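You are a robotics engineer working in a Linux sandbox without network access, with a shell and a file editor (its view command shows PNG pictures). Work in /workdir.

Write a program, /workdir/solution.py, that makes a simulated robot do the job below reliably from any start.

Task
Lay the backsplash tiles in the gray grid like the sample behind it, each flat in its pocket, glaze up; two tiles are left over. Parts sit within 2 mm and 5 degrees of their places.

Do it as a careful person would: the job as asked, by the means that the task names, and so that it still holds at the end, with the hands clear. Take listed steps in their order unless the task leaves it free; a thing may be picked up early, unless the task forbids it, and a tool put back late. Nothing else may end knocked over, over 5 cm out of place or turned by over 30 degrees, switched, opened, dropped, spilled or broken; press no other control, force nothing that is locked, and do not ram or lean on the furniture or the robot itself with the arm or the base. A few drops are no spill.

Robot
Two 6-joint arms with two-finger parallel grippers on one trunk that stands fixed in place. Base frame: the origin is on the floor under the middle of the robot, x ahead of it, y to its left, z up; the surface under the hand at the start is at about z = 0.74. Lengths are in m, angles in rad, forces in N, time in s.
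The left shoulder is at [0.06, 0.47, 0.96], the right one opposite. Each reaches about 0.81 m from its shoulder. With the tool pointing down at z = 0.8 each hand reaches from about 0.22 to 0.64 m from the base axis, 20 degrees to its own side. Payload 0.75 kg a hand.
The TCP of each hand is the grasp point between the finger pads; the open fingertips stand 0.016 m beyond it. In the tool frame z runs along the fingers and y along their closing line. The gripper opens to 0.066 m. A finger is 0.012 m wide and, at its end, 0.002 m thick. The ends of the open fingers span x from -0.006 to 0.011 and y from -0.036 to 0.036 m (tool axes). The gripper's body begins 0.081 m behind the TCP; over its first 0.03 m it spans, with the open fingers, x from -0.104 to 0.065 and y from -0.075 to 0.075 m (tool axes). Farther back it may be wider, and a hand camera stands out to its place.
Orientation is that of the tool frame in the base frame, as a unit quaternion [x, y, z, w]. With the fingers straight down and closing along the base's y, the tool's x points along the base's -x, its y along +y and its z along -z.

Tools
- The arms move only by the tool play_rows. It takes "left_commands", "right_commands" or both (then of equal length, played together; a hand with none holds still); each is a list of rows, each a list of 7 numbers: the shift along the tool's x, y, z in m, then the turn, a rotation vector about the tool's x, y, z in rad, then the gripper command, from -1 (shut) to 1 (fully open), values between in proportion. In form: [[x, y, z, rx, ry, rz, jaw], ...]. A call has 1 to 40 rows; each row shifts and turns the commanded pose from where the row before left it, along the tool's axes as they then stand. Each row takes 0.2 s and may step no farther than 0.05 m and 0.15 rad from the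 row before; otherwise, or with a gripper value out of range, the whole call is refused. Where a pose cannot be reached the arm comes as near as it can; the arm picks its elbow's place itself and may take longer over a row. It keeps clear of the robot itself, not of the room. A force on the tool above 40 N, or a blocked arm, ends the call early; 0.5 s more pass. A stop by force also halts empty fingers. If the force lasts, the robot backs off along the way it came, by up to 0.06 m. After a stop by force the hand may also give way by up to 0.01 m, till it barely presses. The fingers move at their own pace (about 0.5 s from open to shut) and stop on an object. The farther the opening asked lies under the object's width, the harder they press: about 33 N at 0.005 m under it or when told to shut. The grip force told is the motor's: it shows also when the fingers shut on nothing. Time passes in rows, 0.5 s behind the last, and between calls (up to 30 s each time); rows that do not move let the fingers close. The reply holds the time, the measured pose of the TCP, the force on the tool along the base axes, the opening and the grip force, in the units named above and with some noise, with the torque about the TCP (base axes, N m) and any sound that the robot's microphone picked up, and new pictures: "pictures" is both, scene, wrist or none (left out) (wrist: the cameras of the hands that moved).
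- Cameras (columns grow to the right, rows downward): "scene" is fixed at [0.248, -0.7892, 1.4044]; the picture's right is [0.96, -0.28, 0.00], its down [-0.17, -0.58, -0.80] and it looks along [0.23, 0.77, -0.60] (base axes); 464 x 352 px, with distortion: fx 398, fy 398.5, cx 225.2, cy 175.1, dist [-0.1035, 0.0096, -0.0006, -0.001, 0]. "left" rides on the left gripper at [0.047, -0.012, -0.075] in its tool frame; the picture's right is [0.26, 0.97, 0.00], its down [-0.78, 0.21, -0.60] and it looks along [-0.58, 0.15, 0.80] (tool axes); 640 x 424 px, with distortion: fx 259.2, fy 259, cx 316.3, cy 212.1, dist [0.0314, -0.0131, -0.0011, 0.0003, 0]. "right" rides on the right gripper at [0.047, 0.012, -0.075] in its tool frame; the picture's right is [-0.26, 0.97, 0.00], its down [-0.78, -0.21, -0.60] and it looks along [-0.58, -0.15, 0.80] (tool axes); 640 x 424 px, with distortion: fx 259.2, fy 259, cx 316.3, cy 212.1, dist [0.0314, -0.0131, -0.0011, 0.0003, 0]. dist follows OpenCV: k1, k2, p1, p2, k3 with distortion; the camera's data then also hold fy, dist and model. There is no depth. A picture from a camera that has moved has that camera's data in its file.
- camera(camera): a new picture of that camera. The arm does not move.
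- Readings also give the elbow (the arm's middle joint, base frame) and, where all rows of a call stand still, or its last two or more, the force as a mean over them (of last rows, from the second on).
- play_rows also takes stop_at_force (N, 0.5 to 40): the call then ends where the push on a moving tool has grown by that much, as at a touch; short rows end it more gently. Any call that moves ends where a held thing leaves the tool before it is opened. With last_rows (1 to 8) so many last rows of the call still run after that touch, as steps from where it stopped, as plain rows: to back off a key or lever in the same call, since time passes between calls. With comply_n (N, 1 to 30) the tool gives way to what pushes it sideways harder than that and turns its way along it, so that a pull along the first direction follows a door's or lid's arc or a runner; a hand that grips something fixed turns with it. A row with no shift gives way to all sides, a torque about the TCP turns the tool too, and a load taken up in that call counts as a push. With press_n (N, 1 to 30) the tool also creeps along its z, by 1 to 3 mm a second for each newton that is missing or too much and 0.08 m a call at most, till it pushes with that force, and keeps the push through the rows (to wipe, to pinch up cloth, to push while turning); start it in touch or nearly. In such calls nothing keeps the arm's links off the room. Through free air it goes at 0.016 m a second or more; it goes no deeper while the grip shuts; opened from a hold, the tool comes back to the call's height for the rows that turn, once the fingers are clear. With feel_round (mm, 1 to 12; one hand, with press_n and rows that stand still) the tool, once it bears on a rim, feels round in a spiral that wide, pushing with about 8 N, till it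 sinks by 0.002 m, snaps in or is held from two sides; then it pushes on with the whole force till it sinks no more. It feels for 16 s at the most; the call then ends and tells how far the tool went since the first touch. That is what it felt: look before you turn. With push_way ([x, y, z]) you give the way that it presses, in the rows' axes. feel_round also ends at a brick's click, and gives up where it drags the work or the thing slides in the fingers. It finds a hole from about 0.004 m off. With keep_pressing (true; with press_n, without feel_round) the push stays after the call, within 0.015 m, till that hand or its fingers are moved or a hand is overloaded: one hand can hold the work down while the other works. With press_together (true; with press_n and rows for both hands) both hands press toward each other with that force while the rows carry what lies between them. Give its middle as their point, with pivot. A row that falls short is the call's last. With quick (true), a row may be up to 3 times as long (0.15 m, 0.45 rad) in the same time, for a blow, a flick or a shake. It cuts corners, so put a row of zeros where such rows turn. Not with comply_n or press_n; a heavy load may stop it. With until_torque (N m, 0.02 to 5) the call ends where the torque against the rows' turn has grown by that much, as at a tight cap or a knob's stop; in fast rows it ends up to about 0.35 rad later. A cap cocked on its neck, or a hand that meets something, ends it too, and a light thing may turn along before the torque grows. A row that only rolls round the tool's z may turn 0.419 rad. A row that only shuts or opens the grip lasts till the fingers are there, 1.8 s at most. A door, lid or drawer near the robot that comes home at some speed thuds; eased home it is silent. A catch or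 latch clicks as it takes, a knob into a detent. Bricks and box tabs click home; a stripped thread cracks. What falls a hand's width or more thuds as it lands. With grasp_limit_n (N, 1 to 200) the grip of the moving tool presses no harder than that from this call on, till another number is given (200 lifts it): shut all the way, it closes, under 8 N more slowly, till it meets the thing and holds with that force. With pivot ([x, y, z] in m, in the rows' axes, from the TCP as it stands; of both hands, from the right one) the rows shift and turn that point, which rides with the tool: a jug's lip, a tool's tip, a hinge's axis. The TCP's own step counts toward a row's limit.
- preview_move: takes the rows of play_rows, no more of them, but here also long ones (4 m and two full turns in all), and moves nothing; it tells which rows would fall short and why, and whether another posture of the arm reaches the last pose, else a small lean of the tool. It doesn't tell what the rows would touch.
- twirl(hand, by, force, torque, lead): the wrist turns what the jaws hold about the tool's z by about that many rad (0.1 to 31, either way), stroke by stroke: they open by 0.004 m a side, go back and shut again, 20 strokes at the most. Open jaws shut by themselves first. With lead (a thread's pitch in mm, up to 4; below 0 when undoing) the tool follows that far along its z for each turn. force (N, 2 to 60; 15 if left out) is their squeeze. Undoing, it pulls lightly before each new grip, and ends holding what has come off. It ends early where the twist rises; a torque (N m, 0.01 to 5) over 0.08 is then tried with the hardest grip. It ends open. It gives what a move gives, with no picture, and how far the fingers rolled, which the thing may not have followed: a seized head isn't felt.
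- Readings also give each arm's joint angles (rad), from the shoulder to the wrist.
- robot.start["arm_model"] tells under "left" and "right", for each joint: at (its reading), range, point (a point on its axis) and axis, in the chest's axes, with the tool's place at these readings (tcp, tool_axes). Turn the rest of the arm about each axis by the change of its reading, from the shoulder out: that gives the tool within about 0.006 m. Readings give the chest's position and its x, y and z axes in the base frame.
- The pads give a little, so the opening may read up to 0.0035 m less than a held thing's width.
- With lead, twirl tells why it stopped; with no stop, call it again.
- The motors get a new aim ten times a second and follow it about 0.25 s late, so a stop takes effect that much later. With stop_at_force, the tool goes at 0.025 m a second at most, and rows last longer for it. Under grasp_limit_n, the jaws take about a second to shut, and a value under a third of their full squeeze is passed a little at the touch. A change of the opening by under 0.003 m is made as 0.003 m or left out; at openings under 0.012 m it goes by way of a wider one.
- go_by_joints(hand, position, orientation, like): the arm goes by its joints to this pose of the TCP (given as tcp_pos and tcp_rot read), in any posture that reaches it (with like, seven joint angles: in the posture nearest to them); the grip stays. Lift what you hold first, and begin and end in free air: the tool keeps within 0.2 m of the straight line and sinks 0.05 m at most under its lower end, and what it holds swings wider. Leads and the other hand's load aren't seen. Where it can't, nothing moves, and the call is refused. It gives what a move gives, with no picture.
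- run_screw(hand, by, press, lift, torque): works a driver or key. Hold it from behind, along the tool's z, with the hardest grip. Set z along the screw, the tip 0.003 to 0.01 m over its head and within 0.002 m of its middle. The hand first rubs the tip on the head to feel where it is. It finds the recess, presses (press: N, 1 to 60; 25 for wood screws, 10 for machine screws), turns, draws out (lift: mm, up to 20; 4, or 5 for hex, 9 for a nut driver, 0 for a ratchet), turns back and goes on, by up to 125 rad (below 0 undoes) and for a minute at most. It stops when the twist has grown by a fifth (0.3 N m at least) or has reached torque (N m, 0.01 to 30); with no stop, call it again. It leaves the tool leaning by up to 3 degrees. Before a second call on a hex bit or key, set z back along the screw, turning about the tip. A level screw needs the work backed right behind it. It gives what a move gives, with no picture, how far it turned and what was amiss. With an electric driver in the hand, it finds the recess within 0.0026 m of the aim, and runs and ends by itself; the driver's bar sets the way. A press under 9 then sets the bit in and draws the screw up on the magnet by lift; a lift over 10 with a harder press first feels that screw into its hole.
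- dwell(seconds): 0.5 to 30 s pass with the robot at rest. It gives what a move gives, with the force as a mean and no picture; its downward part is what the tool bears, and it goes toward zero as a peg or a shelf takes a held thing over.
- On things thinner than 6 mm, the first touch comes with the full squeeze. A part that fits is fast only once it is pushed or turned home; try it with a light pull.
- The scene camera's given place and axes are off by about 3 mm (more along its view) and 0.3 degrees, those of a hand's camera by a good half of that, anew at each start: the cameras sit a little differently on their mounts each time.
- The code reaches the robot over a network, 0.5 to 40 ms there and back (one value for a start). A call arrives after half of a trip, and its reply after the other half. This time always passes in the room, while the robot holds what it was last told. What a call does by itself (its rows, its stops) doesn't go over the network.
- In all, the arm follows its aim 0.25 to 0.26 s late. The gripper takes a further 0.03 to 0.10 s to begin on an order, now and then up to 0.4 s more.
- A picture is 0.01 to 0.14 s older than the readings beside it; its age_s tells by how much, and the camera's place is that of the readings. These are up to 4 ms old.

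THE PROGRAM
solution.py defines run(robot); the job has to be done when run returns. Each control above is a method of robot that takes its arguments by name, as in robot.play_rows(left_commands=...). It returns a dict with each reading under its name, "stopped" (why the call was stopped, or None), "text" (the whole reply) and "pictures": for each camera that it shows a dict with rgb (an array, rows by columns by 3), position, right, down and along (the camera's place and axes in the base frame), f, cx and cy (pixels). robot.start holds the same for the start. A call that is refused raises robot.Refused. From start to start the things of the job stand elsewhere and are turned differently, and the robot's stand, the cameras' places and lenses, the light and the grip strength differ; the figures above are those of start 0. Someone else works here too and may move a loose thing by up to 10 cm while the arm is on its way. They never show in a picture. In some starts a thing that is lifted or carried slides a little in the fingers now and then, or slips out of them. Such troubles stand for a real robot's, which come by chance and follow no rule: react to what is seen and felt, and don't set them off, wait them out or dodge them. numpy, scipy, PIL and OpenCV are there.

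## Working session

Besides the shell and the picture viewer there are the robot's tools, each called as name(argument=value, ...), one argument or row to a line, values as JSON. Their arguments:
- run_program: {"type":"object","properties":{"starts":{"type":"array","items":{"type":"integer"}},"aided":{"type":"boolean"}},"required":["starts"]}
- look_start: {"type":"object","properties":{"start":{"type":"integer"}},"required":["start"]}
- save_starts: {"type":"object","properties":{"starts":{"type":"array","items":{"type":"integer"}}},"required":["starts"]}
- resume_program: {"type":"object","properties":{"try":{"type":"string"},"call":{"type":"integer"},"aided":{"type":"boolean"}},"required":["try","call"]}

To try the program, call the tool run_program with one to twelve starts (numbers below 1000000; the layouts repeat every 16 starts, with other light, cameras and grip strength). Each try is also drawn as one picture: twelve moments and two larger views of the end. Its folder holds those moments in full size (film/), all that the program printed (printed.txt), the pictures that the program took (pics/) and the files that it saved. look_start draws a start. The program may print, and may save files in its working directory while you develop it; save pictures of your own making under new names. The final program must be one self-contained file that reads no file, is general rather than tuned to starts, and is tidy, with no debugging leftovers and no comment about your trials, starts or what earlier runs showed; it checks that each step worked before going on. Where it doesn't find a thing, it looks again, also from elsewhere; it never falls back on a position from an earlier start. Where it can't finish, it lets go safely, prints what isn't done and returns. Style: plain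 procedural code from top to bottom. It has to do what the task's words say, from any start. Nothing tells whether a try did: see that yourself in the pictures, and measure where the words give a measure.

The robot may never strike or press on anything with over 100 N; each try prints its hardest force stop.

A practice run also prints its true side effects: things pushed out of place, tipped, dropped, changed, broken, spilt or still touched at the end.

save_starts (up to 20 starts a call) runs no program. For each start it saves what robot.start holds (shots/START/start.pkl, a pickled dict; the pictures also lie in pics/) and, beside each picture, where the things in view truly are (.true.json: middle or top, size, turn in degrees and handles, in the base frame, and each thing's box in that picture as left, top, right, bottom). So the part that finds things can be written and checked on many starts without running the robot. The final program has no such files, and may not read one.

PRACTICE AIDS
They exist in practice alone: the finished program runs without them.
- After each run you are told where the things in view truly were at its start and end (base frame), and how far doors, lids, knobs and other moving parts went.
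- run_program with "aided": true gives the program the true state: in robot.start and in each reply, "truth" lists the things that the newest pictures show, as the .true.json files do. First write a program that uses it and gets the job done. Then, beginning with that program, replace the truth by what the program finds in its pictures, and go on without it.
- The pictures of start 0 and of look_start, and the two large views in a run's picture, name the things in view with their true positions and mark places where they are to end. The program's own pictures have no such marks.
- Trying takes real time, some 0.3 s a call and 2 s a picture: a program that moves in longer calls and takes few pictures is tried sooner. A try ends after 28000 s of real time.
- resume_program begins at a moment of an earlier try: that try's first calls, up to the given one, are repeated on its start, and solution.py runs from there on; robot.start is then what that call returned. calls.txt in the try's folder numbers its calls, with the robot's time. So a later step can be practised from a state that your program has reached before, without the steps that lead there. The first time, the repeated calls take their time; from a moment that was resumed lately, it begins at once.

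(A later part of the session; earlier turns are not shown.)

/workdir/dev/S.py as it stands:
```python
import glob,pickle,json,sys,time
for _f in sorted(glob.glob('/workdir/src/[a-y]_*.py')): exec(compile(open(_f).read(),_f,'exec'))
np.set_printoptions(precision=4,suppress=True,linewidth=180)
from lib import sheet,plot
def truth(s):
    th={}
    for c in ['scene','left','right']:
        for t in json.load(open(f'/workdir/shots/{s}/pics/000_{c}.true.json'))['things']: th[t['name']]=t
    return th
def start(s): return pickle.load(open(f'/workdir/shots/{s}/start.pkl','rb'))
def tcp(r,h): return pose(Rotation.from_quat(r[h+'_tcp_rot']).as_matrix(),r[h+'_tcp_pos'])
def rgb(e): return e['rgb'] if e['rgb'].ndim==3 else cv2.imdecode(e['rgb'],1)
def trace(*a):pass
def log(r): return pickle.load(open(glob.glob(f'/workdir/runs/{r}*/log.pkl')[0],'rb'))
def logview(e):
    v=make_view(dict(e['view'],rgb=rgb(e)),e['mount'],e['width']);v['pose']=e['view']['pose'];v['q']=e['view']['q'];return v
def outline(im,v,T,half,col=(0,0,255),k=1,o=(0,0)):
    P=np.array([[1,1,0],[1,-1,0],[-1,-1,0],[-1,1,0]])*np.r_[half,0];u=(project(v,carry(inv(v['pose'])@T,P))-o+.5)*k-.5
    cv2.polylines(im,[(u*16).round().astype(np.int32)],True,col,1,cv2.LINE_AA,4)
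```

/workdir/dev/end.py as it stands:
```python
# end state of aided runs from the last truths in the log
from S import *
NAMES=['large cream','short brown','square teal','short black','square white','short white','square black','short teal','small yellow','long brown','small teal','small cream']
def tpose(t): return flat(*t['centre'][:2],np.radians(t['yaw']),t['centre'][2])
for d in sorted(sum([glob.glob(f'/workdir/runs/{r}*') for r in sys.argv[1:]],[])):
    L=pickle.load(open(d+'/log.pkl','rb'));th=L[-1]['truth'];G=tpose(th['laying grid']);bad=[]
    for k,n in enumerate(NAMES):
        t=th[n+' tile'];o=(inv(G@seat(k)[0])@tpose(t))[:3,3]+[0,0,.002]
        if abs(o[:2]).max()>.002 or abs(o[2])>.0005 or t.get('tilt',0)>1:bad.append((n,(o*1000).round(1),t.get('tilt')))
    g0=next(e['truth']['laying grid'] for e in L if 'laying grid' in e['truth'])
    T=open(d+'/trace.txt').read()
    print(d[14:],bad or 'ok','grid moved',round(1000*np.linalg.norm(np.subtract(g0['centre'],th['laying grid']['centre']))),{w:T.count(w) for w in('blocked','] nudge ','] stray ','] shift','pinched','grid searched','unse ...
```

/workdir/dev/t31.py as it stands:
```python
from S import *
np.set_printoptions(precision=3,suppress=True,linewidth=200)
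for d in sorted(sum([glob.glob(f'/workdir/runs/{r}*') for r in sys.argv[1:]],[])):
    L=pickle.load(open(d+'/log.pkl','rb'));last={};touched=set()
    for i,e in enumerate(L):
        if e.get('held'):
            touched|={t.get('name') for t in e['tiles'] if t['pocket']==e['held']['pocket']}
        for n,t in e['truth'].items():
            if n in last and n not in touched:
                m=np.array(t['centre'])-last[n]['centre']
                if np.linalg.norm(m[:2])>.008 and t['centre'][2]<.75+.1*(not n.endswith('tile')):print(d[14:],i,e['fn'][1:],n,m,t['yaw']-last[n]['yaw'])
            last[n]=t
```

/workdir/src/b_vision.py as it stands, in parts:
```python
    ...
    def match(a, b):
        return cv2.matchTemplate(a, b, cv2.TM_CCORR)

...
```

run_program(
  starts=[112,113,114,115,116,117,118,119,120,121,122,123],
  aided=true,
)

```text
start 112: the program ran to its end; ended at 1481 s after 859 calls; force stops 0; side effects: none; picture: runs/029_start112/film.png
truly, at the start (base frame, m): laying grid middle [0.535, -0.06, 0.748], turned -90.0 degrees; large cream tile middle [0.461, -0.255, 0.746], turned 2.0 degrees; short brown tile middle [0.405, 0.201, 0.746], turned -18.0 degrees; square teal tile middle [0.383, 0.1, 0.746], turned -63.0 degrees; short black tile middle [0.627, -0.363, 0.746], turned -90.0 degrees; square white tile middle [0.572, 0.128, 0.746], turned -100.0 degrees; short white tile middle [0.396, -0.326, 0.746], turned 19.0 degrees; square black tile middle [0.599, -0.252, 0.746], turned -78.0 degrees; short teal tile middle [0.476, 0.127, 0.746], turned 11.0 degrees; small yellow tile middle [0.485, 0.236, 0.746], turned -119.0 degrees; long brown tile middle [0.727, -0.336, 0.746], turned -74.0 degrees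; small teal tile middle [0.544, -0.316, 0.746], turned -55.0 degrees; small cream tile middle [0.541, 0.266, 0.746], turned -72.0 degrees; mosaic sample middle [0.692, -0.07, 0.817], turned -87.0 degrees
truly, at the end (base frame, m): laying grid middle [0.502, -0.076, 0.748], turned -90.0 degrees; large cream tile middle [0.531, -0.006, 0.758], turned -90.0 degrees; short brown tile middle [0.53, -0.062, 0.758], turned 179.0 degrees; square teal tile middle [0.529, -0.104, 0.758], turned -90.0 degrees; short black tile middle [0.544, -0.16, 0.758], turned -90.0 degrees; square white tile middle [0.501, -0.16, 0.758], turned -91.0 degrees; short white tile middle [0.475, 0.022, 0.758], turned -1.0 degrees; square black tile middle [0.474, -0.02, 0.758], turned -90.0 degrees; short teal tile middle [0.489, -0.076, 0.758], turned -90.0 degrees; small yellow tile middle [0.488, -0.118, 0.758], turned 180.0 degrees; long brown tile middle [0.459, -0.09, 0.758], turned -90.0 degrees; small teal tile middle [0.46, -0.146, 0.758], turned -1.0 degrees; small cream tile middle [0.46, -0.174, 0.758], turned -89.0 degrees; scrap tray middle [0.52, -0.51, 0.751], turned -90.0 degrees; tap handle middle [0.523, -0.66, 0.876], turned -90.0 degrees; small white tile middle [0.64, 0.225, 0.746], turned -90.0 degrees
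All 12 tiles are laid and were seen flat in their pockets.
calls 859 pics 160 real 713 cpu 72

start 113: the program ran to its end; ended at 1341 s after 764 calls; force stops 0; side effects: none; picture: runs/029_start113/film.png
truly, at the start (base frame, m): laying grid middle [0.499, 0.029, 0.748], turned -94.0 degrees; large cream tile middle [0.457, -0.157, 0.746], turned -8.0 degrees; short brown tile middle [0.407, 0.393, 0.746], turned -29.0 degrees; square teal tile middle [0.349, 0.178, 0.746], turned 174.0 degrees; short black tile middle [0.582, -0.249, 0.746], turned -120.0 degrees; square white tile middle [0.52, 0.209, 0.746], turned -98.0 degrees; short white tile middle [0.356, -0.166, 0.746], turned -11.0 degrees; square black tile middle [0.55, -0.15, 0.746], turned -95.0 degrees; short teal tile middle [0.438, 0.248, 0.746], turned 29.0 degrees; small yellow tile middle [0.505, 0.275, 0.746], turned 67.0 degrees; long brown tile middle [0.669, -0.225, 0.746], turned -63.0 degrees; small teal tile middle [0.407, -0.248, 0.746], turned -69.0 degrees; small cream tile middle [0.643, 0.3, 0.746], turned -89.0 degrees; small white tile middle [0.59, 0.325, 0.746], turned -90.0 degrees; square brown tile middle [0.615, 0.24, 0.746], turned -90.0 degrees; mosaic sample middle [0.738, -0.029, 0.817], turned -125.0 degrees
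truly, at the end (base frame, m): laying grid middle [0.501, 0.031, 0.748], turned -93.0 degrees; large cream tile middle [0.533, 0.099, 0.758], turned -93.0 degrees; short brown tile middle [0.529, 0.044, 0.758], turned 177.0 degrees; square teal tile middle [0.526, 0.002, 0.758], turned 87.0 degrees; short black tile middle [0.537, -0.056, 0.758], turned -93.0 degrees; square white tile middle [0.496, -0.053, 0.758], turned 177.0 degrees; short white tile middle [0.478, 0.131, 0.758], turned -3.0 degrees; square black tile middle [0.475, 0.089, 0.758], turned -93.0 degrees; short teal tile middle [0.487, 0.032, 0.758], turned 87.0 degrees; small yellow tile middle [0.484, -0.01, 0.758], turned -3.0 degrees; long brown tile middle [0.457, 0.02, 0.758], turned -93.0 degrees; small teal tile middle [0.454, -0.037, 0.758], turned -93.0 degrees; small cream tile middle [0.452, -0.064, 0.758], turned -93.0 degrees; scrap tray middle [0.47, -0.41, 0.751], turned -90.0 degrees; tap handle middle [0.473, -0.56, 0.876], turned -90.0 degrees; brass ferrule middle [0.473, -0.56, 0.836], turned -90.0 degrees
All 12 tiles are laid and were seen flat in their pockets.
calls 764 pics 150 real 643 cpu 59

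start 114: the program ran to its end; ended at 1478 s after 863 calls; force stops 0; side effects: none; picture: runs/029_start114/film.png
truly, at the start (base frame, m): laying grid middle [0.471, -0.069, 0.748], turned -20.0 degrees; large cream tile middle [0.376, -0.229, 0.746], turned 12.0 degrees; short brown tile middle [0.569, 0.305, 0.746], turned -19.0 degrees; square teal tile middle [0.402, 0.154, 0.746], turned -93.0 degrees; short black tile middle [0.567, -0.292, 0.746], turned -66.0 degrees; square white tile middle [0.523, 0.127, 0.746], turned -84.0 degrees; short white tile middle [0.4, -0.388, 0.746], turned 122.0 degrees; square black tile middle [0.485, -0.226, 0.746], turned -89.0 degrees; short teal tile middle [0.533, 0.208, 0.746], turned 1.0 degrees; small yellow tile middle [0.402, 0.085, 0.746], turned -106.0 degrees; long brown tile middle [0.623, -0.355, 0.746], turned -80.0 degrees; small teal tile middle [0.388, -0.307, 0.746], turned -60.0 degrees; small cream tile middle [0.488, 0.278, 0.746], turned -87.0 degrees; small white tile middle [0.59, 0.225, 0.746], turned -90.0 degrees; square brown tile middle [0.615, 0.14, 0.746], turned -90.0 degrees; mosaic sample middle [0.719, -0.15, 0.817], turned -85.0 degrees
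truly, at the end (base frame, m): laying grid middle [0.472, -0.07, 0.748], turned -19.0 degrees; large cream tile middle [0.416, -0.02, 0.758], turned -19.0 degrees; short brown tile middle [0.469, -0.039, 0.758], turned -110.0 degrees; square teal tile middle [0.508, -0.052, 0.758], turned -109.0 degrees; short black tile middle [0.566, -0.058, 0.758], turned -19.0 degrees; square white tile middle [0.552, -0.098, 0.758], turned -109.0 degrees; short white tile middle [0.371, -0.065, 0.758], turned -110.0 degrees; square black tile middle [0.41, -0.079, 0.758], turned -109.0 degrees; short teal tile middle [0.468, -0.084, 0.758], turned 161.0 degrees; small yellow tile middle [0.507, -0.097, 0.758], turned -109.0 degrees; long brown tile middle [0.472, -0.115, 0.758], turned 161.0 degrees; small teal tile middle [0.524, -0.133, 0.758], turned -19.0 degrees; small cream tile middle [0.551, -0.142, 0.758], turned 161.0 degrees; scrap tray middle [0.47, -0.51, 0.751], turned -90.0 degrees; small white tile middle [0.59, 0.225, 0.746], turned -90.0 degrees; square brown tile middle [0.615, 0.14, 0.746], turned -90.0 degrees
All 12 tiles are laid and were seen flat in their pockets.
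calls 863 pics 159 real 723 cpu 58

start 115: the program ran to its end; ended at 1556 s after 970 calls; force stops 0; side effects: none; picture: runs/029_start115/film.png
truly, at the start (base frame, m): laying grid middle [0.443, -0.105, 0.748], turned -96.0 degrees; large cream tile middle [0.44, -0.289, 0.746], turned -10.0 degrees; short brown tile middle [0.446, 0.244, 0.746], turned -50.0 degrees; square teal tile middle [0.438, 0.087, 0.746], turned -57.0 degrees; short black tile middle [0.541, -0.292, 0.746], turned -83.0 degrees; square white tile middle [0.585, 0.002, 0.746], turned -123.0 degrees; short white tile middle [0.525, -0.408, 0.746], turned -146.0 degrees; square black tile middle [0.632, -0.302, 0.746], turned 173.0 degrees; short teal tile middle [0.532, 0.109, 0.746], turned 14.0 degrees; small yellow tile middle [0.344, 0.169, 0.746], turned 3.0 degrees; long brown tile middle [0.599, -0.414, 0.746], turned -104.0 degrees; small teal tile middle [0.343, -0.29, 0.746], turned -52.0 degrees; small cream tile middle [0.505, 0.219, 0.746], turned -91.0 degrees; small white tile middle [0.59, 0.175, 0.746], turned -90.0 degrees; square brown tile middle [0.615, 0.09, 0.746], turned -90.0 degrees; mosaic sample middle [0.715, -0.093, 0.817], turned -88.0 degrees
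truly, at the end (base frame, m): laying grid middle [0.444, -0.104, 0.748], turned -96.0 degrees; large cream tile middle [0.479, -0.037, 0.758], turned -96.0 degrees; short brown tile middle [0.473, -0.092, 0.758], turned 175.0 degrees; square teal tile middle [0.469, -0.135, 0.758], turned -6.0 degrees; short black tile middle [0.478, -0.192, 0.758], turned -95.0 degrees; square white tile middle [0.435, -0.187, 0.758], turned -96.0 degrees; short white tile middle [0.426, -0.003, 0.758], turned 174.0 degrees; square black tile middle [0.421, -0.045, 0.758], turned 174.0 degrees; short teal tile middle [0.43, -0.103, 0.758], turned -96.0 degrees; small yellow tile middle [0.425, -0.144, 0.758], turned -6.0 degrees; long brown tile middle [0.401, -0.114, 0.758], turned -96.0 degrees; small teal tile middle [0.395, -0.169, 0.758], turned -6.0 degrees; small cream tile middle [0.392, -0.198, 0.758], turned -96.0 degrees; scrap tray middle [0.47, -0.56, 0.751], turned -90.0 degrees; tap handle middle [0.473, -0.71, 0.876], turned -90.0 degrees; small white tile middle [0.59, 0.175, 0.746], turned -90.0 degrees
All 12 tiles are laid and were seen flat in their pockets.
calls 970 pics 187 real 796 cpu 75

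start 116: the program ran to its end; ended at 1456 s after 796 calls; force stops 0; side effects: none; picture: runs/029_start116/film.png
truly, at the start (base frame, m): laying grid middle [0.585, -0.106, 0.748], turned -91.0 degrees; large cream tile middle [0.474, -0.295, 0.746], turned 11.0 degrees; short brown tile middle [0.446, 0.138, 0.746], turned 3.0 degrees; square teal tile middle [0.434, -0.043, 0.746], turned -89.0 degrees; short black tile middle [0.603, -0.322, 0.746], turned -97.0 degrees; square white tile middle [0.633, 0.092, 0.746], turned -90.0 degrees; short white tile middle [0.521, -0.455, 0.746], turned -31.0 degrees; square black tile middle [0.691, -0.3, 0.746], turned -87.0 degrees; short teal tile middle [0.533, 0.092, 0.746], turned 1.0 degrees; small yellow tile middle [0.472, 0.081, 0.746], turned -67.0 degrees; long brown tile middle [0.698, -0.389, 0.746], turned -118.0 degrees; small teal tile middle [0.507, -0.396, 0.746], turned -124.0 degrees; small cream tile middle [0.538, 0.181, 0.746], turned -101.0 degrees
truly, at the end (base frame, m): laying grid middle [0.545, -0.123, 0.748], turned -102.0 degrees; large cream tile middle [0.587, -0.06, 0.758], turned -102.0 degrees; short brown tile middle [0.575, -0.114, 0.758], turned -12.0 degrees; square teal tile middle [0.567, -0.156, 0.758], turned -102.0 degrees; short black tile middle [0.57, -0.214, 0.758], turned -102.0 degrees; square white tile middle [0.528, -0.205, 0.758], turned 78.0 degrees; short white tile middle [0.537, -0.022, 0.758], turned 169.0 degrees; square black tile middle [0.528, -0.063, 0.758], turned -12.0 degrees; short teal tile middle [0.532, -0.121, 0.758], turned -101.0 degrees; small yellow tile middle [0.523, -0.162, 0.758], turned -102.0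 degrees; long brown tile middle [0.501, -0.129, 0.758], turned -102.0 degrees; small teal tile middle [0.49, -0.183, 0.758], turned -102.0 degrees; small cream tile middle [0.484, -0.211, 0.758], turned 169.0 degrees; scrap tray middle [0.57, -0.56, 0.751], turned -90.0 degrees
The right arm was stopped: stopped in row 6 (right hand): the held thing left the tool; the commanded pose is now the measured one
All 12 tiles are laid and were seen flat in their pockets.
calls 796 pics 149 real 698 cpu 73

start 117: the program ran to its end; ended at 1333 s after 743 calls; force stops 0; side effects: none; picture: runs/029_start117/film.png
truly, at the start (base frame, m): laying grid middle [0.397, -0.012, 0.748], turned -12.0 degrees; large cream tile middle [0.391, -0.165, 0.746], turned -20.0 degrees; short brown tile middle [0.454, 0.361, 0.746], turned 1.0 degrees; square teal tile middle [0.365, 0.16, 0.746], turned -71.0 degrees; short black tile middle [0.51, -0.293, 0.746], turned -69.0 degrees; square white tile middle [0.52, 0.148, 0.746], turned -101.0 degrees; short white tile middle [0.531, -0.36, 0.746], turned -17.0 degrees; square black tile middle [0.545, -0.204, 0.746], turned -94.0 degrees; short teal tile middle [0.534, 0.225, 0.746], turned -146.0 degrees; small yellow tile middle [0.442, 0.191, 0.746], turned -56.0 degrees; long brown tile middle [0.626, -0.325, 0.746], turned -84.0 degrees; small teal tile middle [0.408, -0.239, 0.746], turned -85.0 degrees; small cream tile middle [0.565, 0.344, 0.746], turned -75.0 degrees; small white tile middle [0.59, 0.275, 0.746], turned -90.0 degrees; square brown tile middle [0.615, 0.19, 0.746], turned -90.0 degrees; mosaic sample middle [0.704, -0.066, 0.817], turned -98.0 degrees
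truly, at the end (base frame, m): laying grid middle [0.397, -0.015, 0.748], turned -12.0 degrees; large cream tile middle [0.334, 0.027, 0.758], turned -13.0 degrees; short brown tile middle [0.389, 0.016, 0.758], turned 78.0 degrees; square teal tile middle [0.43, 0.007, 0.758], turned -102.0 degrees; short black tile middle [0.488, 0.008, 0.758], turned 168.0 degrees; square white tile middle [0.479, -0.032, 0.758], turned -102.0 degrees; short white tile middle [0.295, -0.022, 0.758], turned 78.0 degrees; square black tile middle [0.336, -0.031, 0.758], turned -12.0 degrees; short teal tile middle [0.394, -0.029, 0.758], turned 168.0 degrees; small yellow tile middle [0.435, -0.037, 0.758], turned -102.0 degrees; long brown tile middle [0.401, -0.059, 0.758], turned 168.0 degrees; small teal tile middle [0.456, -0.071, 0.758], turned -103.0 degrees; small cream tile middle [0.484, -0.077, 0.758], turned -102.0 degrees; scrap tray middle [0.47, -0.46, 0.751], turned -90.0 degrees; tap handle middle [0.473, -0.61, 0.876], turned -90.0 degrees; faucet bonnet middle [0.473, -0.61, 0.817], turned -90.0 degrees
All 12 tiles are laid and were seen flat in their pockets.
calls 743 pics 141 real 645 cpu 63

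start 118: the program ran to its end; ended at 1172 s after 715 calls; force stops 0; side effects: none; picture: runs/029_start118/film.png
truly, at the start (base frame, m): laying grid middle [0.483, -0.06, 0.748], turned -107.0 degrees; large cream tile middle [0.389, -0.252, 0.746], turned -18.0 degrees; short brown tile middle [0.337, 0.283, 0.746], turned -12.0 degrees; square teal tile middle [0.385, 0.127, 0.746], turned -82.0 degrees; short black tile middle [0.506, -0.34, 0.746], turned -74.0 degrees; square white tile middle [0.529, 0.13, 0.746], turned -97.0 degrees; short white tile middle [0.382, -0.344, 0.746], turned -20.0 degrees; square black tile middle [0.546, -0.246, 0.746], turned -102.0 degrees; short teal tile middle [0.515, 0.197, 0.746], turned 0.0 degrees; small yellow tile middle [0.39, 0.208, 0.746], turned -105.0 degrees; long brown tile middle [0.638, -0.385, 0.746], turned 109.0 degrees; small teal tile middle [0.448, -0.335, 0.746], turned 128.0 degrees; small cream tile middle [0.493, 0.27, 0.746], turned -100.0 degrees; mosaic sample middle [0.685, -0.082, 0.817], turned -95.0 degrees; small white tile middle [0.59, 0.225, 0.746], turned -90.0 degrees; square brown tile middle [0.615, 0.14, 0.746], turned -90.0 degrees
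truly, at the end (base frame, m): laying grid middle [0.482, -0.06, 0.748], turned -106.0 degrees; large cream tile middle [0.529, -0.001, 0.758], turned -106.0 degrees; short brown tile middle [0.513, -0.054, 0.758], turned 164.0 degrees; square teal tile middle [0.502, -0.094, 0.758], turned -106.0 degrees; short black tile middle [0.5, -0.152, 0.758], turned -106.0 degrees; square white tile middle [0.459, -0.14, 0.758], turned 163.0 degrees; short white tile middle [0.483, 0.043, 0.758], turned -16.0 degrees; square black tile middle [0.47, 0.002, 0.758], turned -106.0 degrees; short teal tile middle [0.47, -0.055, 0.758], turned -106.0 degrees; small yellow tile middle [0.457, -0.096, 0.758], turned 164.0 degrees; long brown tile middle [0.438, -0.062, 0.758], turned -106.0 degrees; small teal tile middle [0.422, -0.115, 0.758], turned 164.0 degrees; small cream tile middle [0.414, -0.142, 0.758], turned 164.0 degrees; scrap tray middle [0.47, -0.51, 0.751], turned -90.0 degrees; tap handle middle [0.473, -0.66, 0.876], turned -90.0 degrees; faucet bonnet middle [0.473, -0.66, 0.817], turned -90.0 degrees
All 12 tiles are laid and were seen flat in their pockets.
calls 715 pics 136 real 586 cpu 51

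start 119: the program ran to its end; ended at 1654 s after 900 calls; force stops 0; side effects: none; picture: runs/029_start119/film.png
truly, at the start (base frame, m): laying grid middle [0.543, -0.007, 0.748], turned -82.0 degrees; large cream tile middle [0.397, -0.185, 0.746], turned 19.0 degrees; short brown tile middle [0.389, 0.298, 0.746], turned 21.0 degrees; square teal tile middle [0.416, 0.158, 0.746], turned -94.0 degrees; short black tile middle [0.553, -0.279, 0.746], turned -100.0 degrees; square white tile middle [0.581, 0.17, 0.746], turned -8.0 degrees; short white tile middle [0.428, -0.303, 0.746], turned -24.0 degrees; square black tile middle [0.553, -0.188, 0.746], turned -71.0 degrees; short teal tile middle [0.493, 0.184, 0.746], turned -4.0 degrees; small yellow tile middle [0.586, 0.237, 0.746], turned -98.0 degrees; long brown tile middle [0.622, -0.331, 0.746], turned -57.0 degrees; small teal tile middle [0.481, -0.167, 0.746], turned -96.0 degrees; small cream tile middle [0.599, 0.341, 0.746], turned -90.0 degrees
truly, at the end (base frame, m): laying grid middle [0.505, -0.003, 0.748], turned -79.0 degrees; large cream tile middle [0.52, 0.071, 0.758], turned -79.0 degrees; short brown tile middle [0.53, 0.016, 0.758], turned 11.0 degrees; square teal tile middle [0.538, -0.025, 0.758], turned -79.0 degrees; short black tile middle [0.562, -0.078, 0.758], turned -79.0 degrees; square white tile middle [0.522, -0.086, 0.758], turned 11.0 degrees; short white tile middle [0.459, 0.088, 0.758], turned 10.0 degrees; square black tile middle [0.467, 0.046, 0.758], turned -79.0 degrees; short teal tile middle [0.491, -0.005, 0.758], turned -79.0 degrees; small yellow tile middle [0.499, -0.047, 0.758], turned -78.0 degrees; long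 brown tile middle [0.466, -0.025, 0.758], turned 101.0 degrees; small teal tile middle [0.477, -0.079, 0.758], turned -79.0 degrees; small cream tile middle [0.482, -0.107, 0.758], turned -169.0 degrees; scrap tray middle [0.52, -0.46, 0.751], turned -90.0 degrees; tap handle middle [0.523, -0.61, 0.876], turned -90.0 degrees; faucet bonnet middle [0.523, -0.61, 0.817], turned -90.0 degrees
The left arm was stopped: stopped in row 6 (left hand): the held thing left the tool; the commanded pose is now the measured one
All 12 tiles are laid and were seen flat in their pockets.
calls 900 pics 165 real 767 cpu 73

start 120: the program ran to its end; ended at 1531 s after 856 calls; force stops 0; side effects: none; picture: runs/029_start120/film.png
truly, at the start (base frame, m): laying grid middle [0.539, -0.054, 0.748], turned -37.0 degrees; large cream tile middle [0.397, -0.25, 0.746], turned -23.0 degrees; short brown tile middle [0.368, 0.209, 0.746], turned -44.0 degrees; square teal tile middle [0.495, 0.129, 0.746], turned -89.0 degrees; short black tile middle [0.567, -0.345, 0.746], turned -34.0 degrees; square white tile middle [0.565, 0.139, 0.746], turned -87.0 degrees; short white tile middle [0.493, -0.403, 0.746], turned -18.0 degrees; square black tile middle [0.573, -0.247, 0.746], turned -91.0 degrees; short teal tile middle [0.497, 0.243, 0.746], turned -1.0 degrees; small yellow tile middle [0.432, 0.144, 0.746], turned -70.0 degrees; long brown tile middle [0.653, -0.284, 0.746], turned -74.0 degrees; small teal tile middle [0.419, -0.335, 0.746], turned -102.0 degrees; small cream tile middle [0.63, 0.281, 0.746], turned -101.0 degrees; small white tile middle [0.64, 0.225, 0.746], turned -90.0 degrees; square brown tile middle [0.665, 0.14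, 0.746], turned -90.0 degrees
truly, at the end (base frame, m): laying grid middle [0.509, -0.07, 0.748], turned -37.0 degrees; large cream tile middle [0.471, -0.005, 0.758], turned -37.0 degrees; short brown tile middle [0.514, -0.039, 0.758], turned -127.0 degrees; square teal tile middle [0.548, -0.064, 0.758], turned -127.0 degrees; short black tile middle [0.602, -0.088, 0.758], turned -37.0 degrees; square white tile middle [0.577, -0.121, 0.758], turned -127.0 degrees; short white tile middle [0.414, -0.033, 0.758], turned 53.0 degrees; square black tile middle [0.447, -0.059, 0.758], turned -127.0 degrees; short teal tile middle [0.501, -0.08, 0.758], turned -37.0 degrees; small yellow tile middle [0.534, -0.106, 0.758], turned -127.0 degrees; long brown tile middle [0.495, -0.112, 0.758], turned -37.0 degrees; small teal tile middle [0.54, -0.146, 0.758], turned -129.0 degrees; small cream tile middle [0.563, -0.163, 0.758], turned -127.0 degrees; scrap tray middle [0.52, -0.51, 0.751], turned -90.0 degrees; small white tile middle [0.64, 0.225, 0.746], turned -90.0 degrees
All 12 tiles are laid and were seen flat in their pockets.
calls 856 pics 160 real 721 cpu 65

start 121: the program ran to its end; ended at 1253 s after 733 calls; force stops 0; side effects: none; picture: runs/029_start121/film.png
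truly, at the start (base frame, m): laying grid middle [0.461, -0.065, 0.748], turned -99.0 degrees; large cream tile middle [0.445, -0.261, 0.746], turned 0.0 degrees; short brown tile middle [0.426, 0.292, 0.746], turned 33.0 degrees; square teal tile middle [0.418, 0.125, 0.746], turned -61.0 degrees; short black tile middle [0.566, -0.36, 0.746], turned -64.0 degrees; square white tile middle [0.512, 0.115, 0.746], turned -92.0 degrees; short white tile middle [0.483, -0.389, 0.746], turned -59.0 degrees; square black tile middle [0.56, -0.248, 0.746], turned -84.0 degrees; short teal tile middle [0.522, 0.211, 0.746], turned 2.0 degrees; small yellow tile middle [0.373, 0.211, 0.746], turned -78.0 degrees; long brown tile middle [0.639, -0.303, 0.746], turned -121.0 degrees; small teal tile middle [0.41, -0.353, 0.746], turned -78.0 degrees; small cream tile middle [0.582, 0.282, 0.746], turned -110.0 degrees; small white tile middle [0.59, 0.225, 0.746], turned -90.0 degrees; square brown tile middle [0.615, 0.14, 0.746], turned -90.0 degrees
truly, at the end (base frame, m): laying grid middle [0.462, -0.065, 0.748], turned -99.0 degrees; large cream tile middle [0.501, -0.001, 0.758], turned -99.0 degrees; short brown tile middle [0.492, -0.056, 0.758], turned -9.0 degrees; square teal tile middle [0.486, -0.097, 0.758], turned -99.0 degrees; short black tile middle [0.492, -0.154, 0.758], turned -99.0 degrees; square white tile middle [0.449, -0.147, 0.758], turned 171.0 degrees; short white tile middle [0.449, 0.036, 0.758], turned -9.0 degrees; square black tile middle [0.443, -0.006, 0.758], turned -99.0 degrees; short teal tile middle [0.449, -0.062, 0.758], turned -99.0 degrees; small yellow tile middle [0.442, -0.105, 0.758], turned -99.0 degrees; long brown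 tile middle [0.418, -0.073, 0.758], turned -99.0 degrees; small teal tile middle [0.41, -0.128, 0.758], turned -9.0 degrees; small cream tile middle [0.405, -0.156, 0.758], turned 171.0 degrees; scrap tray middle [0.47, -0.51, 0.751], turned -90.0 degrees; tap handle middle [0.473, -0.66, 0.876], turned -90.0 degrees; faucet bonnet middle [0.473, -0.66, 0.817], turned -90.0 degrees
All 12 tiles are laid and were seen flat in their pockets.
calls 733 pics 143 real 614 cpu 55

start 122: the program ran to its end; ended at 1435 s after 778 calls; force stops 0; side effects: none; picture: runs/029_start122/film.png
truly, at the start (base frame, m): laying grid middle [0.522, -0.036, 0.748], turned 2.0 degrees; large cream tile middle [0.453, -0.194, 0.746], turned 34.0 degrees; short brown tile middle [0.498, 0.309, 0.746], turned -10.0 degrees; square teal tile middle [0.457, 0.124, 0.746], turned -96.0 degrees; short black tile middle [0.586, -0.315, 0.746], turned 174.0 degrees; square white tile middle [0.583, 0.115, 0.746], turned -93.0 degrees; short white tile middle [0.408, -0.365, 0.746], turned 12.0 degrees; square black tile middle [0.634, -0.244, 0.746], turned -118.0 degrees; short teal tile middle [0.546, 0.178, 0.746], turned -8.0 degrees; small yellow tile middle [0.527, 0.231, 0.746], turned -71.0 degrees; long brown tile middle [0.705, -0.269, 0.746], turned -93.0 degrees; small teal tile middle [0.549, -0.209, 0.746], turned -81.0 degrees; small cream tile middle [0.575, 0.269, 0.746], turned -64.0 degrees; small white tile middle [0.64, 0.225, 0.746], turned -90.0 degrees; square brown tile middle [0.665, 0.14, 0.746], turned -90.0 degrees
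truly, at the end (base frame, m): laying grid middle [0.478, -0.039, 0.748], turned 14.0 degrees; large cream tile middle [0.404, -0.028, 0.758], turned -166.0 degrees; short brown tile middle [0.458, -0.015, 0.758], turned 105.0 degrees; square teal tile middle [0.499, -0.005, 0.758], turned -76.0 degrees; short black tile middle [0.549, 0.023, 0.758], turned -166.0 degrees; square white tile middle [0.56, -0.018, 0.758], turned -76.0 degrees; short white tile middle [0.389, -0.09, 0.758], turned 104.0 degrees; square black tile middle [0.431, -0.08, 0.758], turned -76.0 degrees; short teal tile middle [0.481, -0.052, 0.758], turned 14.0 degrees; small yellow tile middle [0.522, -0.042, 0.758], turned -76.0 degrees; long brown tile middle [0.502, -0.076, 0.758], turned -166.0 degrees; small teal tile middle [0.556, -0.063, 0.758], turned -76.0 degrees; small cream tile middle [0.583, -0.056, 0.758], turned -76.0 degrees; scrap tray middle [0.52, -0.51, 0.751], turned -90.0 degrees; small white tile middle [0.64, 0.225, 0.746], turned -90.0 degrees
All 12 tiles are laid and were seen flat in their pockets.
calls 778 pics 141 real 669 cpu 59

start 123: the program ran to its end; ended at 1124 s after 690 calls; force stops 0; side effects: none; picture: runs/029_start123/film.png
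truly, at the start (base frame, m): laying grid middle [0.449, -0.016, 0.748], turned -104.0 degrees; large cream tile middle [0.418, -0.205, 0.746], turned 5.0 degrees; short brown tile middle [0.448, 0.315, 0.746], turned 9.0 degrees; square teal tile middle [0.407, 0.18, 0.746], turned 41.0 degrees; short black tile middle [0.584, -0.246, 0.746], turned -101.0 degrees; square white tile middle [0.52, 0.185, 0.746], turned -70.0 degrees; short white tile middle [0.529, -0.338, 0.746], turned 26.0 degrees; square black tile middle [0.524, -0.203, 0.746], turned -89.0 degrees; short teal tile middle [0.514, 0.257, 0.746], turned -2.0 degrees; small yellow tile middle [0.344, 0.266, 0.746], turned 154.0 degrees; long brown tile middle [0.641, -0.248, 0.746], turned -87.0 degrees; small teal tile middle [0.336, -0.267, 0.746], turned -81.0 degrees; small cream tile middle [0.521, 0.346, 0.746], turned -62.0 degrees; small white tile middle [0.59, 0.275, 0.746], turned -90.0 degrees; square brown tile middle [0.615, 0.19, 0.746], turned -90.0 degrees; mosaic sample middle [0.712, -0.031, 0.817], turned -110.0 degrees
truly, at the end (base frame, m): laying grid middle [0.449, -0.016, 0.748], turned -103.0 degrees; large cream tile middle [0.493, 0.045, 0.758], turned -103.0 degrees; short brown tile middle [0.479, -0.009, 0.758], turned -13.0 degrees; square teal tile middle [0.47, -0.05, 0.758], turned -13.0 degrees; short black tile middle [0.471, -0.108, 0.758], turned -103.0 degrees; square white tile middle [0.429, -0.098, 0.758], turned -104.0 degrees; short white tile middle [0.444, 0.085, 0.758], turned -13.0 degrees; square black tile middle [0.434, 0.044, 0.758], turned -103.0 degrees; short teal tile middle [0.435, -0.012, 0.758], turned 77.0 degrees; small yellow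 tile middle [0.426, -0.054, 0.758], turned 77.0 degrees; long brown tile middle [0.405, -0.02, 0.758], turned -104.0 degrees; small teal tile middle [0.392, -0.075, 0.758], turned -13.0 degrees; small cream tile middle [0.385, -0.102, 0.758], turned -103.0 degrees; scrap tray middle [0.47, -0.46, 0.751], turned -90.0 degrees; tap handle middle [0.473, -0.61, 0.876], turned -90.0 degrees; faucet bonnet middle [0.473, -0.61, 0.817], turned -90.0 degrees
The left arm was stopped: stopped in row 13 (left hand): the held thing left the tool; the commanded pose is now the measured one
All 12 tiles are laid and were seen flat in their pockets.
calls 690 pics 132 real 574 cpu 52
```

```bash
cd /workdir/dev; python end.py 029; python t31.py 029 | cut -c1-220; grep -h "trays\|face " ../runs/029*/trace.txt | cut -c1-150
```

```text
029_start112 ok grid moved 37 {'blocked': 2, '] shift': 1, 'pinched': 1, 'unsettled': 4}
029_start113 ok grid moved 3 {'blocked': 1, '] shift': 1, 'unsettled': 4}
029_start114 ok grid moved 1 {'blocked': 9, 'unsettled': 5}
029_start115 ok grid moved 1 {'blocked': 6, '] nudge ': 2, '] stray ': 2, 'unsettled': 17}
029_start116 ok grid moved 43 {'blocked': 3, 'pinched': 2, 'unsettled': 2}
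029_start117 ok grid moved 3 {'blocked': 3, '] nudge ': 1, '] stray ': 1, 'unsettled': 6}
029_start118 ok grid moved 1 {'blocked': 1, 'unsettled': 2}
029_start119 ok grid moved 38 {'blocked': 2, '] nudge ': 3, '] stray ': 3, 'pinched': 1, 'unsettled': 4}
029_start120 ok grid moved 34 {'blocked': 1, '] shift': 1, 'pinched': 1, 'unsettled': 4}
029_start121 ok grid moved 1 {'blocked': 3, 'unsettled': 2}
029_start122 ok grid moved 44 {'blocked': 2, '] shift': 1, 'pinched': 1, 'unsettled': 3}
029_start123 ok grid moved 0 {'blocked': 2, '] stray ': 1, 'unsettled': 8}
029_start112 24 ['look_at', 'seek_grid'] laying grid [-0.033 -0.018  0.   ] 0.0
029_start112 133 ['near_views', 'find_near'] long brown tile [-0.054 -0.001  0.   ] -47.0
029_start113 128 ['near_views', 'find_near'] long brown tile [-0.065 -0.022  0.   ] -45.0
029_start116 26 ['look_at', 'seek_grid'] laying grid [-0.04  -0.017  0.   ] -11.0
029_start116 34 ['sight_tile', 'take'] small cream tile [-0.063  0.019  0.   ] -1.0
029_start119 23 ['look_at', 'seek_grid'] laying grid [-0.04   0.002  0.   ] 2.0
029_start119 33 ['near_views', 'find_near'] short teal tile [0.014 0.002 0.   ] -17.0
029_start120 53 ['look_at', 'seek_grid'] laying grid [-0.029 -0.015  0.   ] 0.0
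029_start120 141 ['near_views', 'find_near'] long brown tile [-0.068 -0.019  0.   ] -12.0
029_start122 22 ['look_at', 'seek_grid'] laying grid [-0.045 -0.004  0.   ] 11.0
029_start122 122 ['near_views', 'find_near'] long brown tile [-0.067 -0.02   0.   ] -22.0
029_start123 50 ['sight_tile', 'take'] short black tile [ 0.008 -0.062  0.   ] 4.0
[74 p23] trays [(array([ 0.51, -0.52]), 90, array([0.06, 0.04]))]
[68 p21] trays [(array([ 0.48, -0.41]), 90, array([0.05, 0.04]))]
[68 p21] trays [(array([ 0.47, -0.51]), 90, array([0.06, 0.04]))]
[74 p22] trays [(array([ 0.47, -0.56]), 90, array([0.06, 0.04]))]
[74 p23] trays [(array([ 0.57, -0.56]), 90, array([0.07, 0.04]))]
[68 p20] trays [(array([ 0.46, -0.46]), 90, array([0.06, 0.04]))]
[68 p21] trays [(array([ 0.47, -0.51]), 90, array([0.06, 0.04]))]
[71 p22] trays [(array([ 0.52, -0.46]), 90, array([0.06, 0.04]))]
[169 p39] face 0.116 0.554
[74 p23] trays [(array([ 0.52, -0.52]), 90, array([0.06, 0.04]))]
[68 p21] trays [(array([ 0.48, -0.51]), 2, array([0.04, 0.06]))]
[68 p21] trays [(array([ 0.52, -0.52]), 0, array([0.04, 0.06]))]
[68 p21] trays [(array([ 0.47, -0.46]), 0, array([0.04, 0.06]))]
[360 p72] face -0.01 0.112
```

```bash
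cd /workdir/runs/029_start116; grep -n "left the tool" calls.txt | cut -c1-200; python - <<'E'
import pickle
C=pickle.load(open('calls.pkl','rb'))
for c in C:
    if c['stopped']:print(c['n'],c['fn'],c['width'],c['jaw'],c['tool'][:3,3]);n=c['n']
import re
for l in open('trace.txt'):
    m=re.match(r'\[(\d+) ',l)
    if m and n-14<int(m[1])<n+30 and 'travel' not in l:print(l[:170].rstrip())
E
```

```text
89 ['follow', 'slide_grid'] 0.0 -1.0 [ 0.5120742  -0.14433875  0.77160481]
[81 p24] grid 26 311 1.0 1.0 [ 0.46 -0.04  0.67 -0.26  1.06  1.37]
[83 p24] settled 1 [ 0.38  0.39 -0.51 -3.29  1.23 -0.69]
[88 p24] pinched 0.002 [-0.5   1.08 -2.82  3.82  5.44 -0.42] [-0.04 -0.02 -0.22] right [ 0.04 -0.06]
[90 p24] pulled 0.0 [-11.93  -3.7  -88.73]
[95 p25] drawn [-3.4  -0.35 -8.88] [-3.4  -0.35 -8.88]
[99 p26] grid 26 352 1.0 0.99 [0.22 0.21 0.21 2.04 3.47 0.51]
[103 p26] settled 3 [-0.91 -0.86 -1.44  0.48 -1.59  2.36]
[108 p26] pinched 0.002 [-0.07  0.37 -2.01  8.47 -7.65  0.53] [-0.04 -0.02 -0.21] right [ 0.06 -0.04]
[109 p26] pulled 0.002 [ -37.36  -12.88 -201.52]
[110 p26] pulled 0.002 [ -37.01  -13.26 -206.09]
[116 p27] drawn [ -43.25  -18.   -199.91] [ -39.84  -17.66 -191.03]
[116 p27] ===== small yellow tile False ('right', array([0.01, 0.01]), 0, (2.1), (1.0), True)
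```

```bash
cd /workdir; cp -r src src_029; cat dev/final.sh; sh dev/final.sh; wc solution.py; cat > dev/lint.py <<'E'
import ast,builtins,re,collections
s=open('/workdir/solution.py').read();t=ast.parse(s)
top={}
for n in t.body:
    if isinstance(n,ast.FunctionDef):
        assert n.name not in top,n.name
        top[n.name]=n
    elif isinstance(n,ast.Assign):
        for x in ast.walk(n.targets[0]):
            if isinstance(x,ast.Name):top[x.id]=n
    elif isinstance(n,(ast.Import,ast.ImportFrom)):
        for a in n.names:top[a.asname or a.name]=n
loads=collections.Counter(x.id for x in ast.walk(t) if isinstance(x,ast.Name) and isinstance(x.ctx,ast.Load))
print('unused top',[k for k in top if not loads[k]])
for f in t.body:
    if not isinstance(f,ast.FunctionDef):continue
    st={x.id for x in ast.walk(f) if isinstance(x,ast.Name) and isinstance(x.ctx,ast.Store)}|{x.arg for x in ast.walk(f) if isinstance(x,ast.arg)}|{x.name for x in ast.walk(f) if isinstance(x,(ast.FunctionDef,ast.ExceptHandler)) and x is not f and x.name}
    ld={x.id for x in ast.walk(f) if isinstance(x,ast.Name) and isinstance(x.ctx,ast.Load)}
    if st-ld-{'_'}:print(f.name,'unused',st-ld-{'_'})
    if ld-st-set(top)-set(dir(builtins)):print(f.name,'UNDEFINED',ld-st-set(top)-set(dir(builtins)))
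    if st&set(top):print(f.name,'shadows',st&set(top))
print('long lines',[(i+1,len(l)) for i,l in enumerate(s.split('\n')) if len(l)>135])
print('words',re.findall(r'.*(?:dbg|trace|truth|TODO|start \d|trial run|earlier).*',s))
keys=collections.Counter(re.findall(r'\["(\w+)"\]',s));kw=set(re.findall(r'[(, ](\w+)=',s))
print('dict keys set but not read',sorted(k for k in kw if k not in keys))
E
python dev/lint.py
```

```text
cd /workdir; cat src/[a-z]_*.py | grep -v '#dbg' > solution.py; python -m py_compile solution.py
  2126  14275 107401 solution.py
unused top ['run']
grid_edges shadows {'laid', 'corners'}
fit_grid shadows {'laid'}
patches shadows {'unlike'}
long lines [(638, 136), (1117, 136), (1238, 136), (1701, 136), (1779, 142), (1895, 141)]
words []
dict keys set but not read ['R', 'axis', 'back', 'borderMode', 'cell', 'covers', 'default', 'depth', 'dtype', 'enough', 'f_scale', 'fx', 'guess', 'how', 'initial', 'interpolation', 'keepdims', 'key', 'learn', 'like', 'loss', 'margin', 'max_nfev', 'minlength', 'near', 'orientation', 'others', 'p', 'pace', 'period', 'reaches', 'rest', 'reverse', 'roll', 'room', 'rough', 'search', 'skew', 'skip', 'slope', 'start', 'step', 'tips', 'x_scale', 'z']
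```

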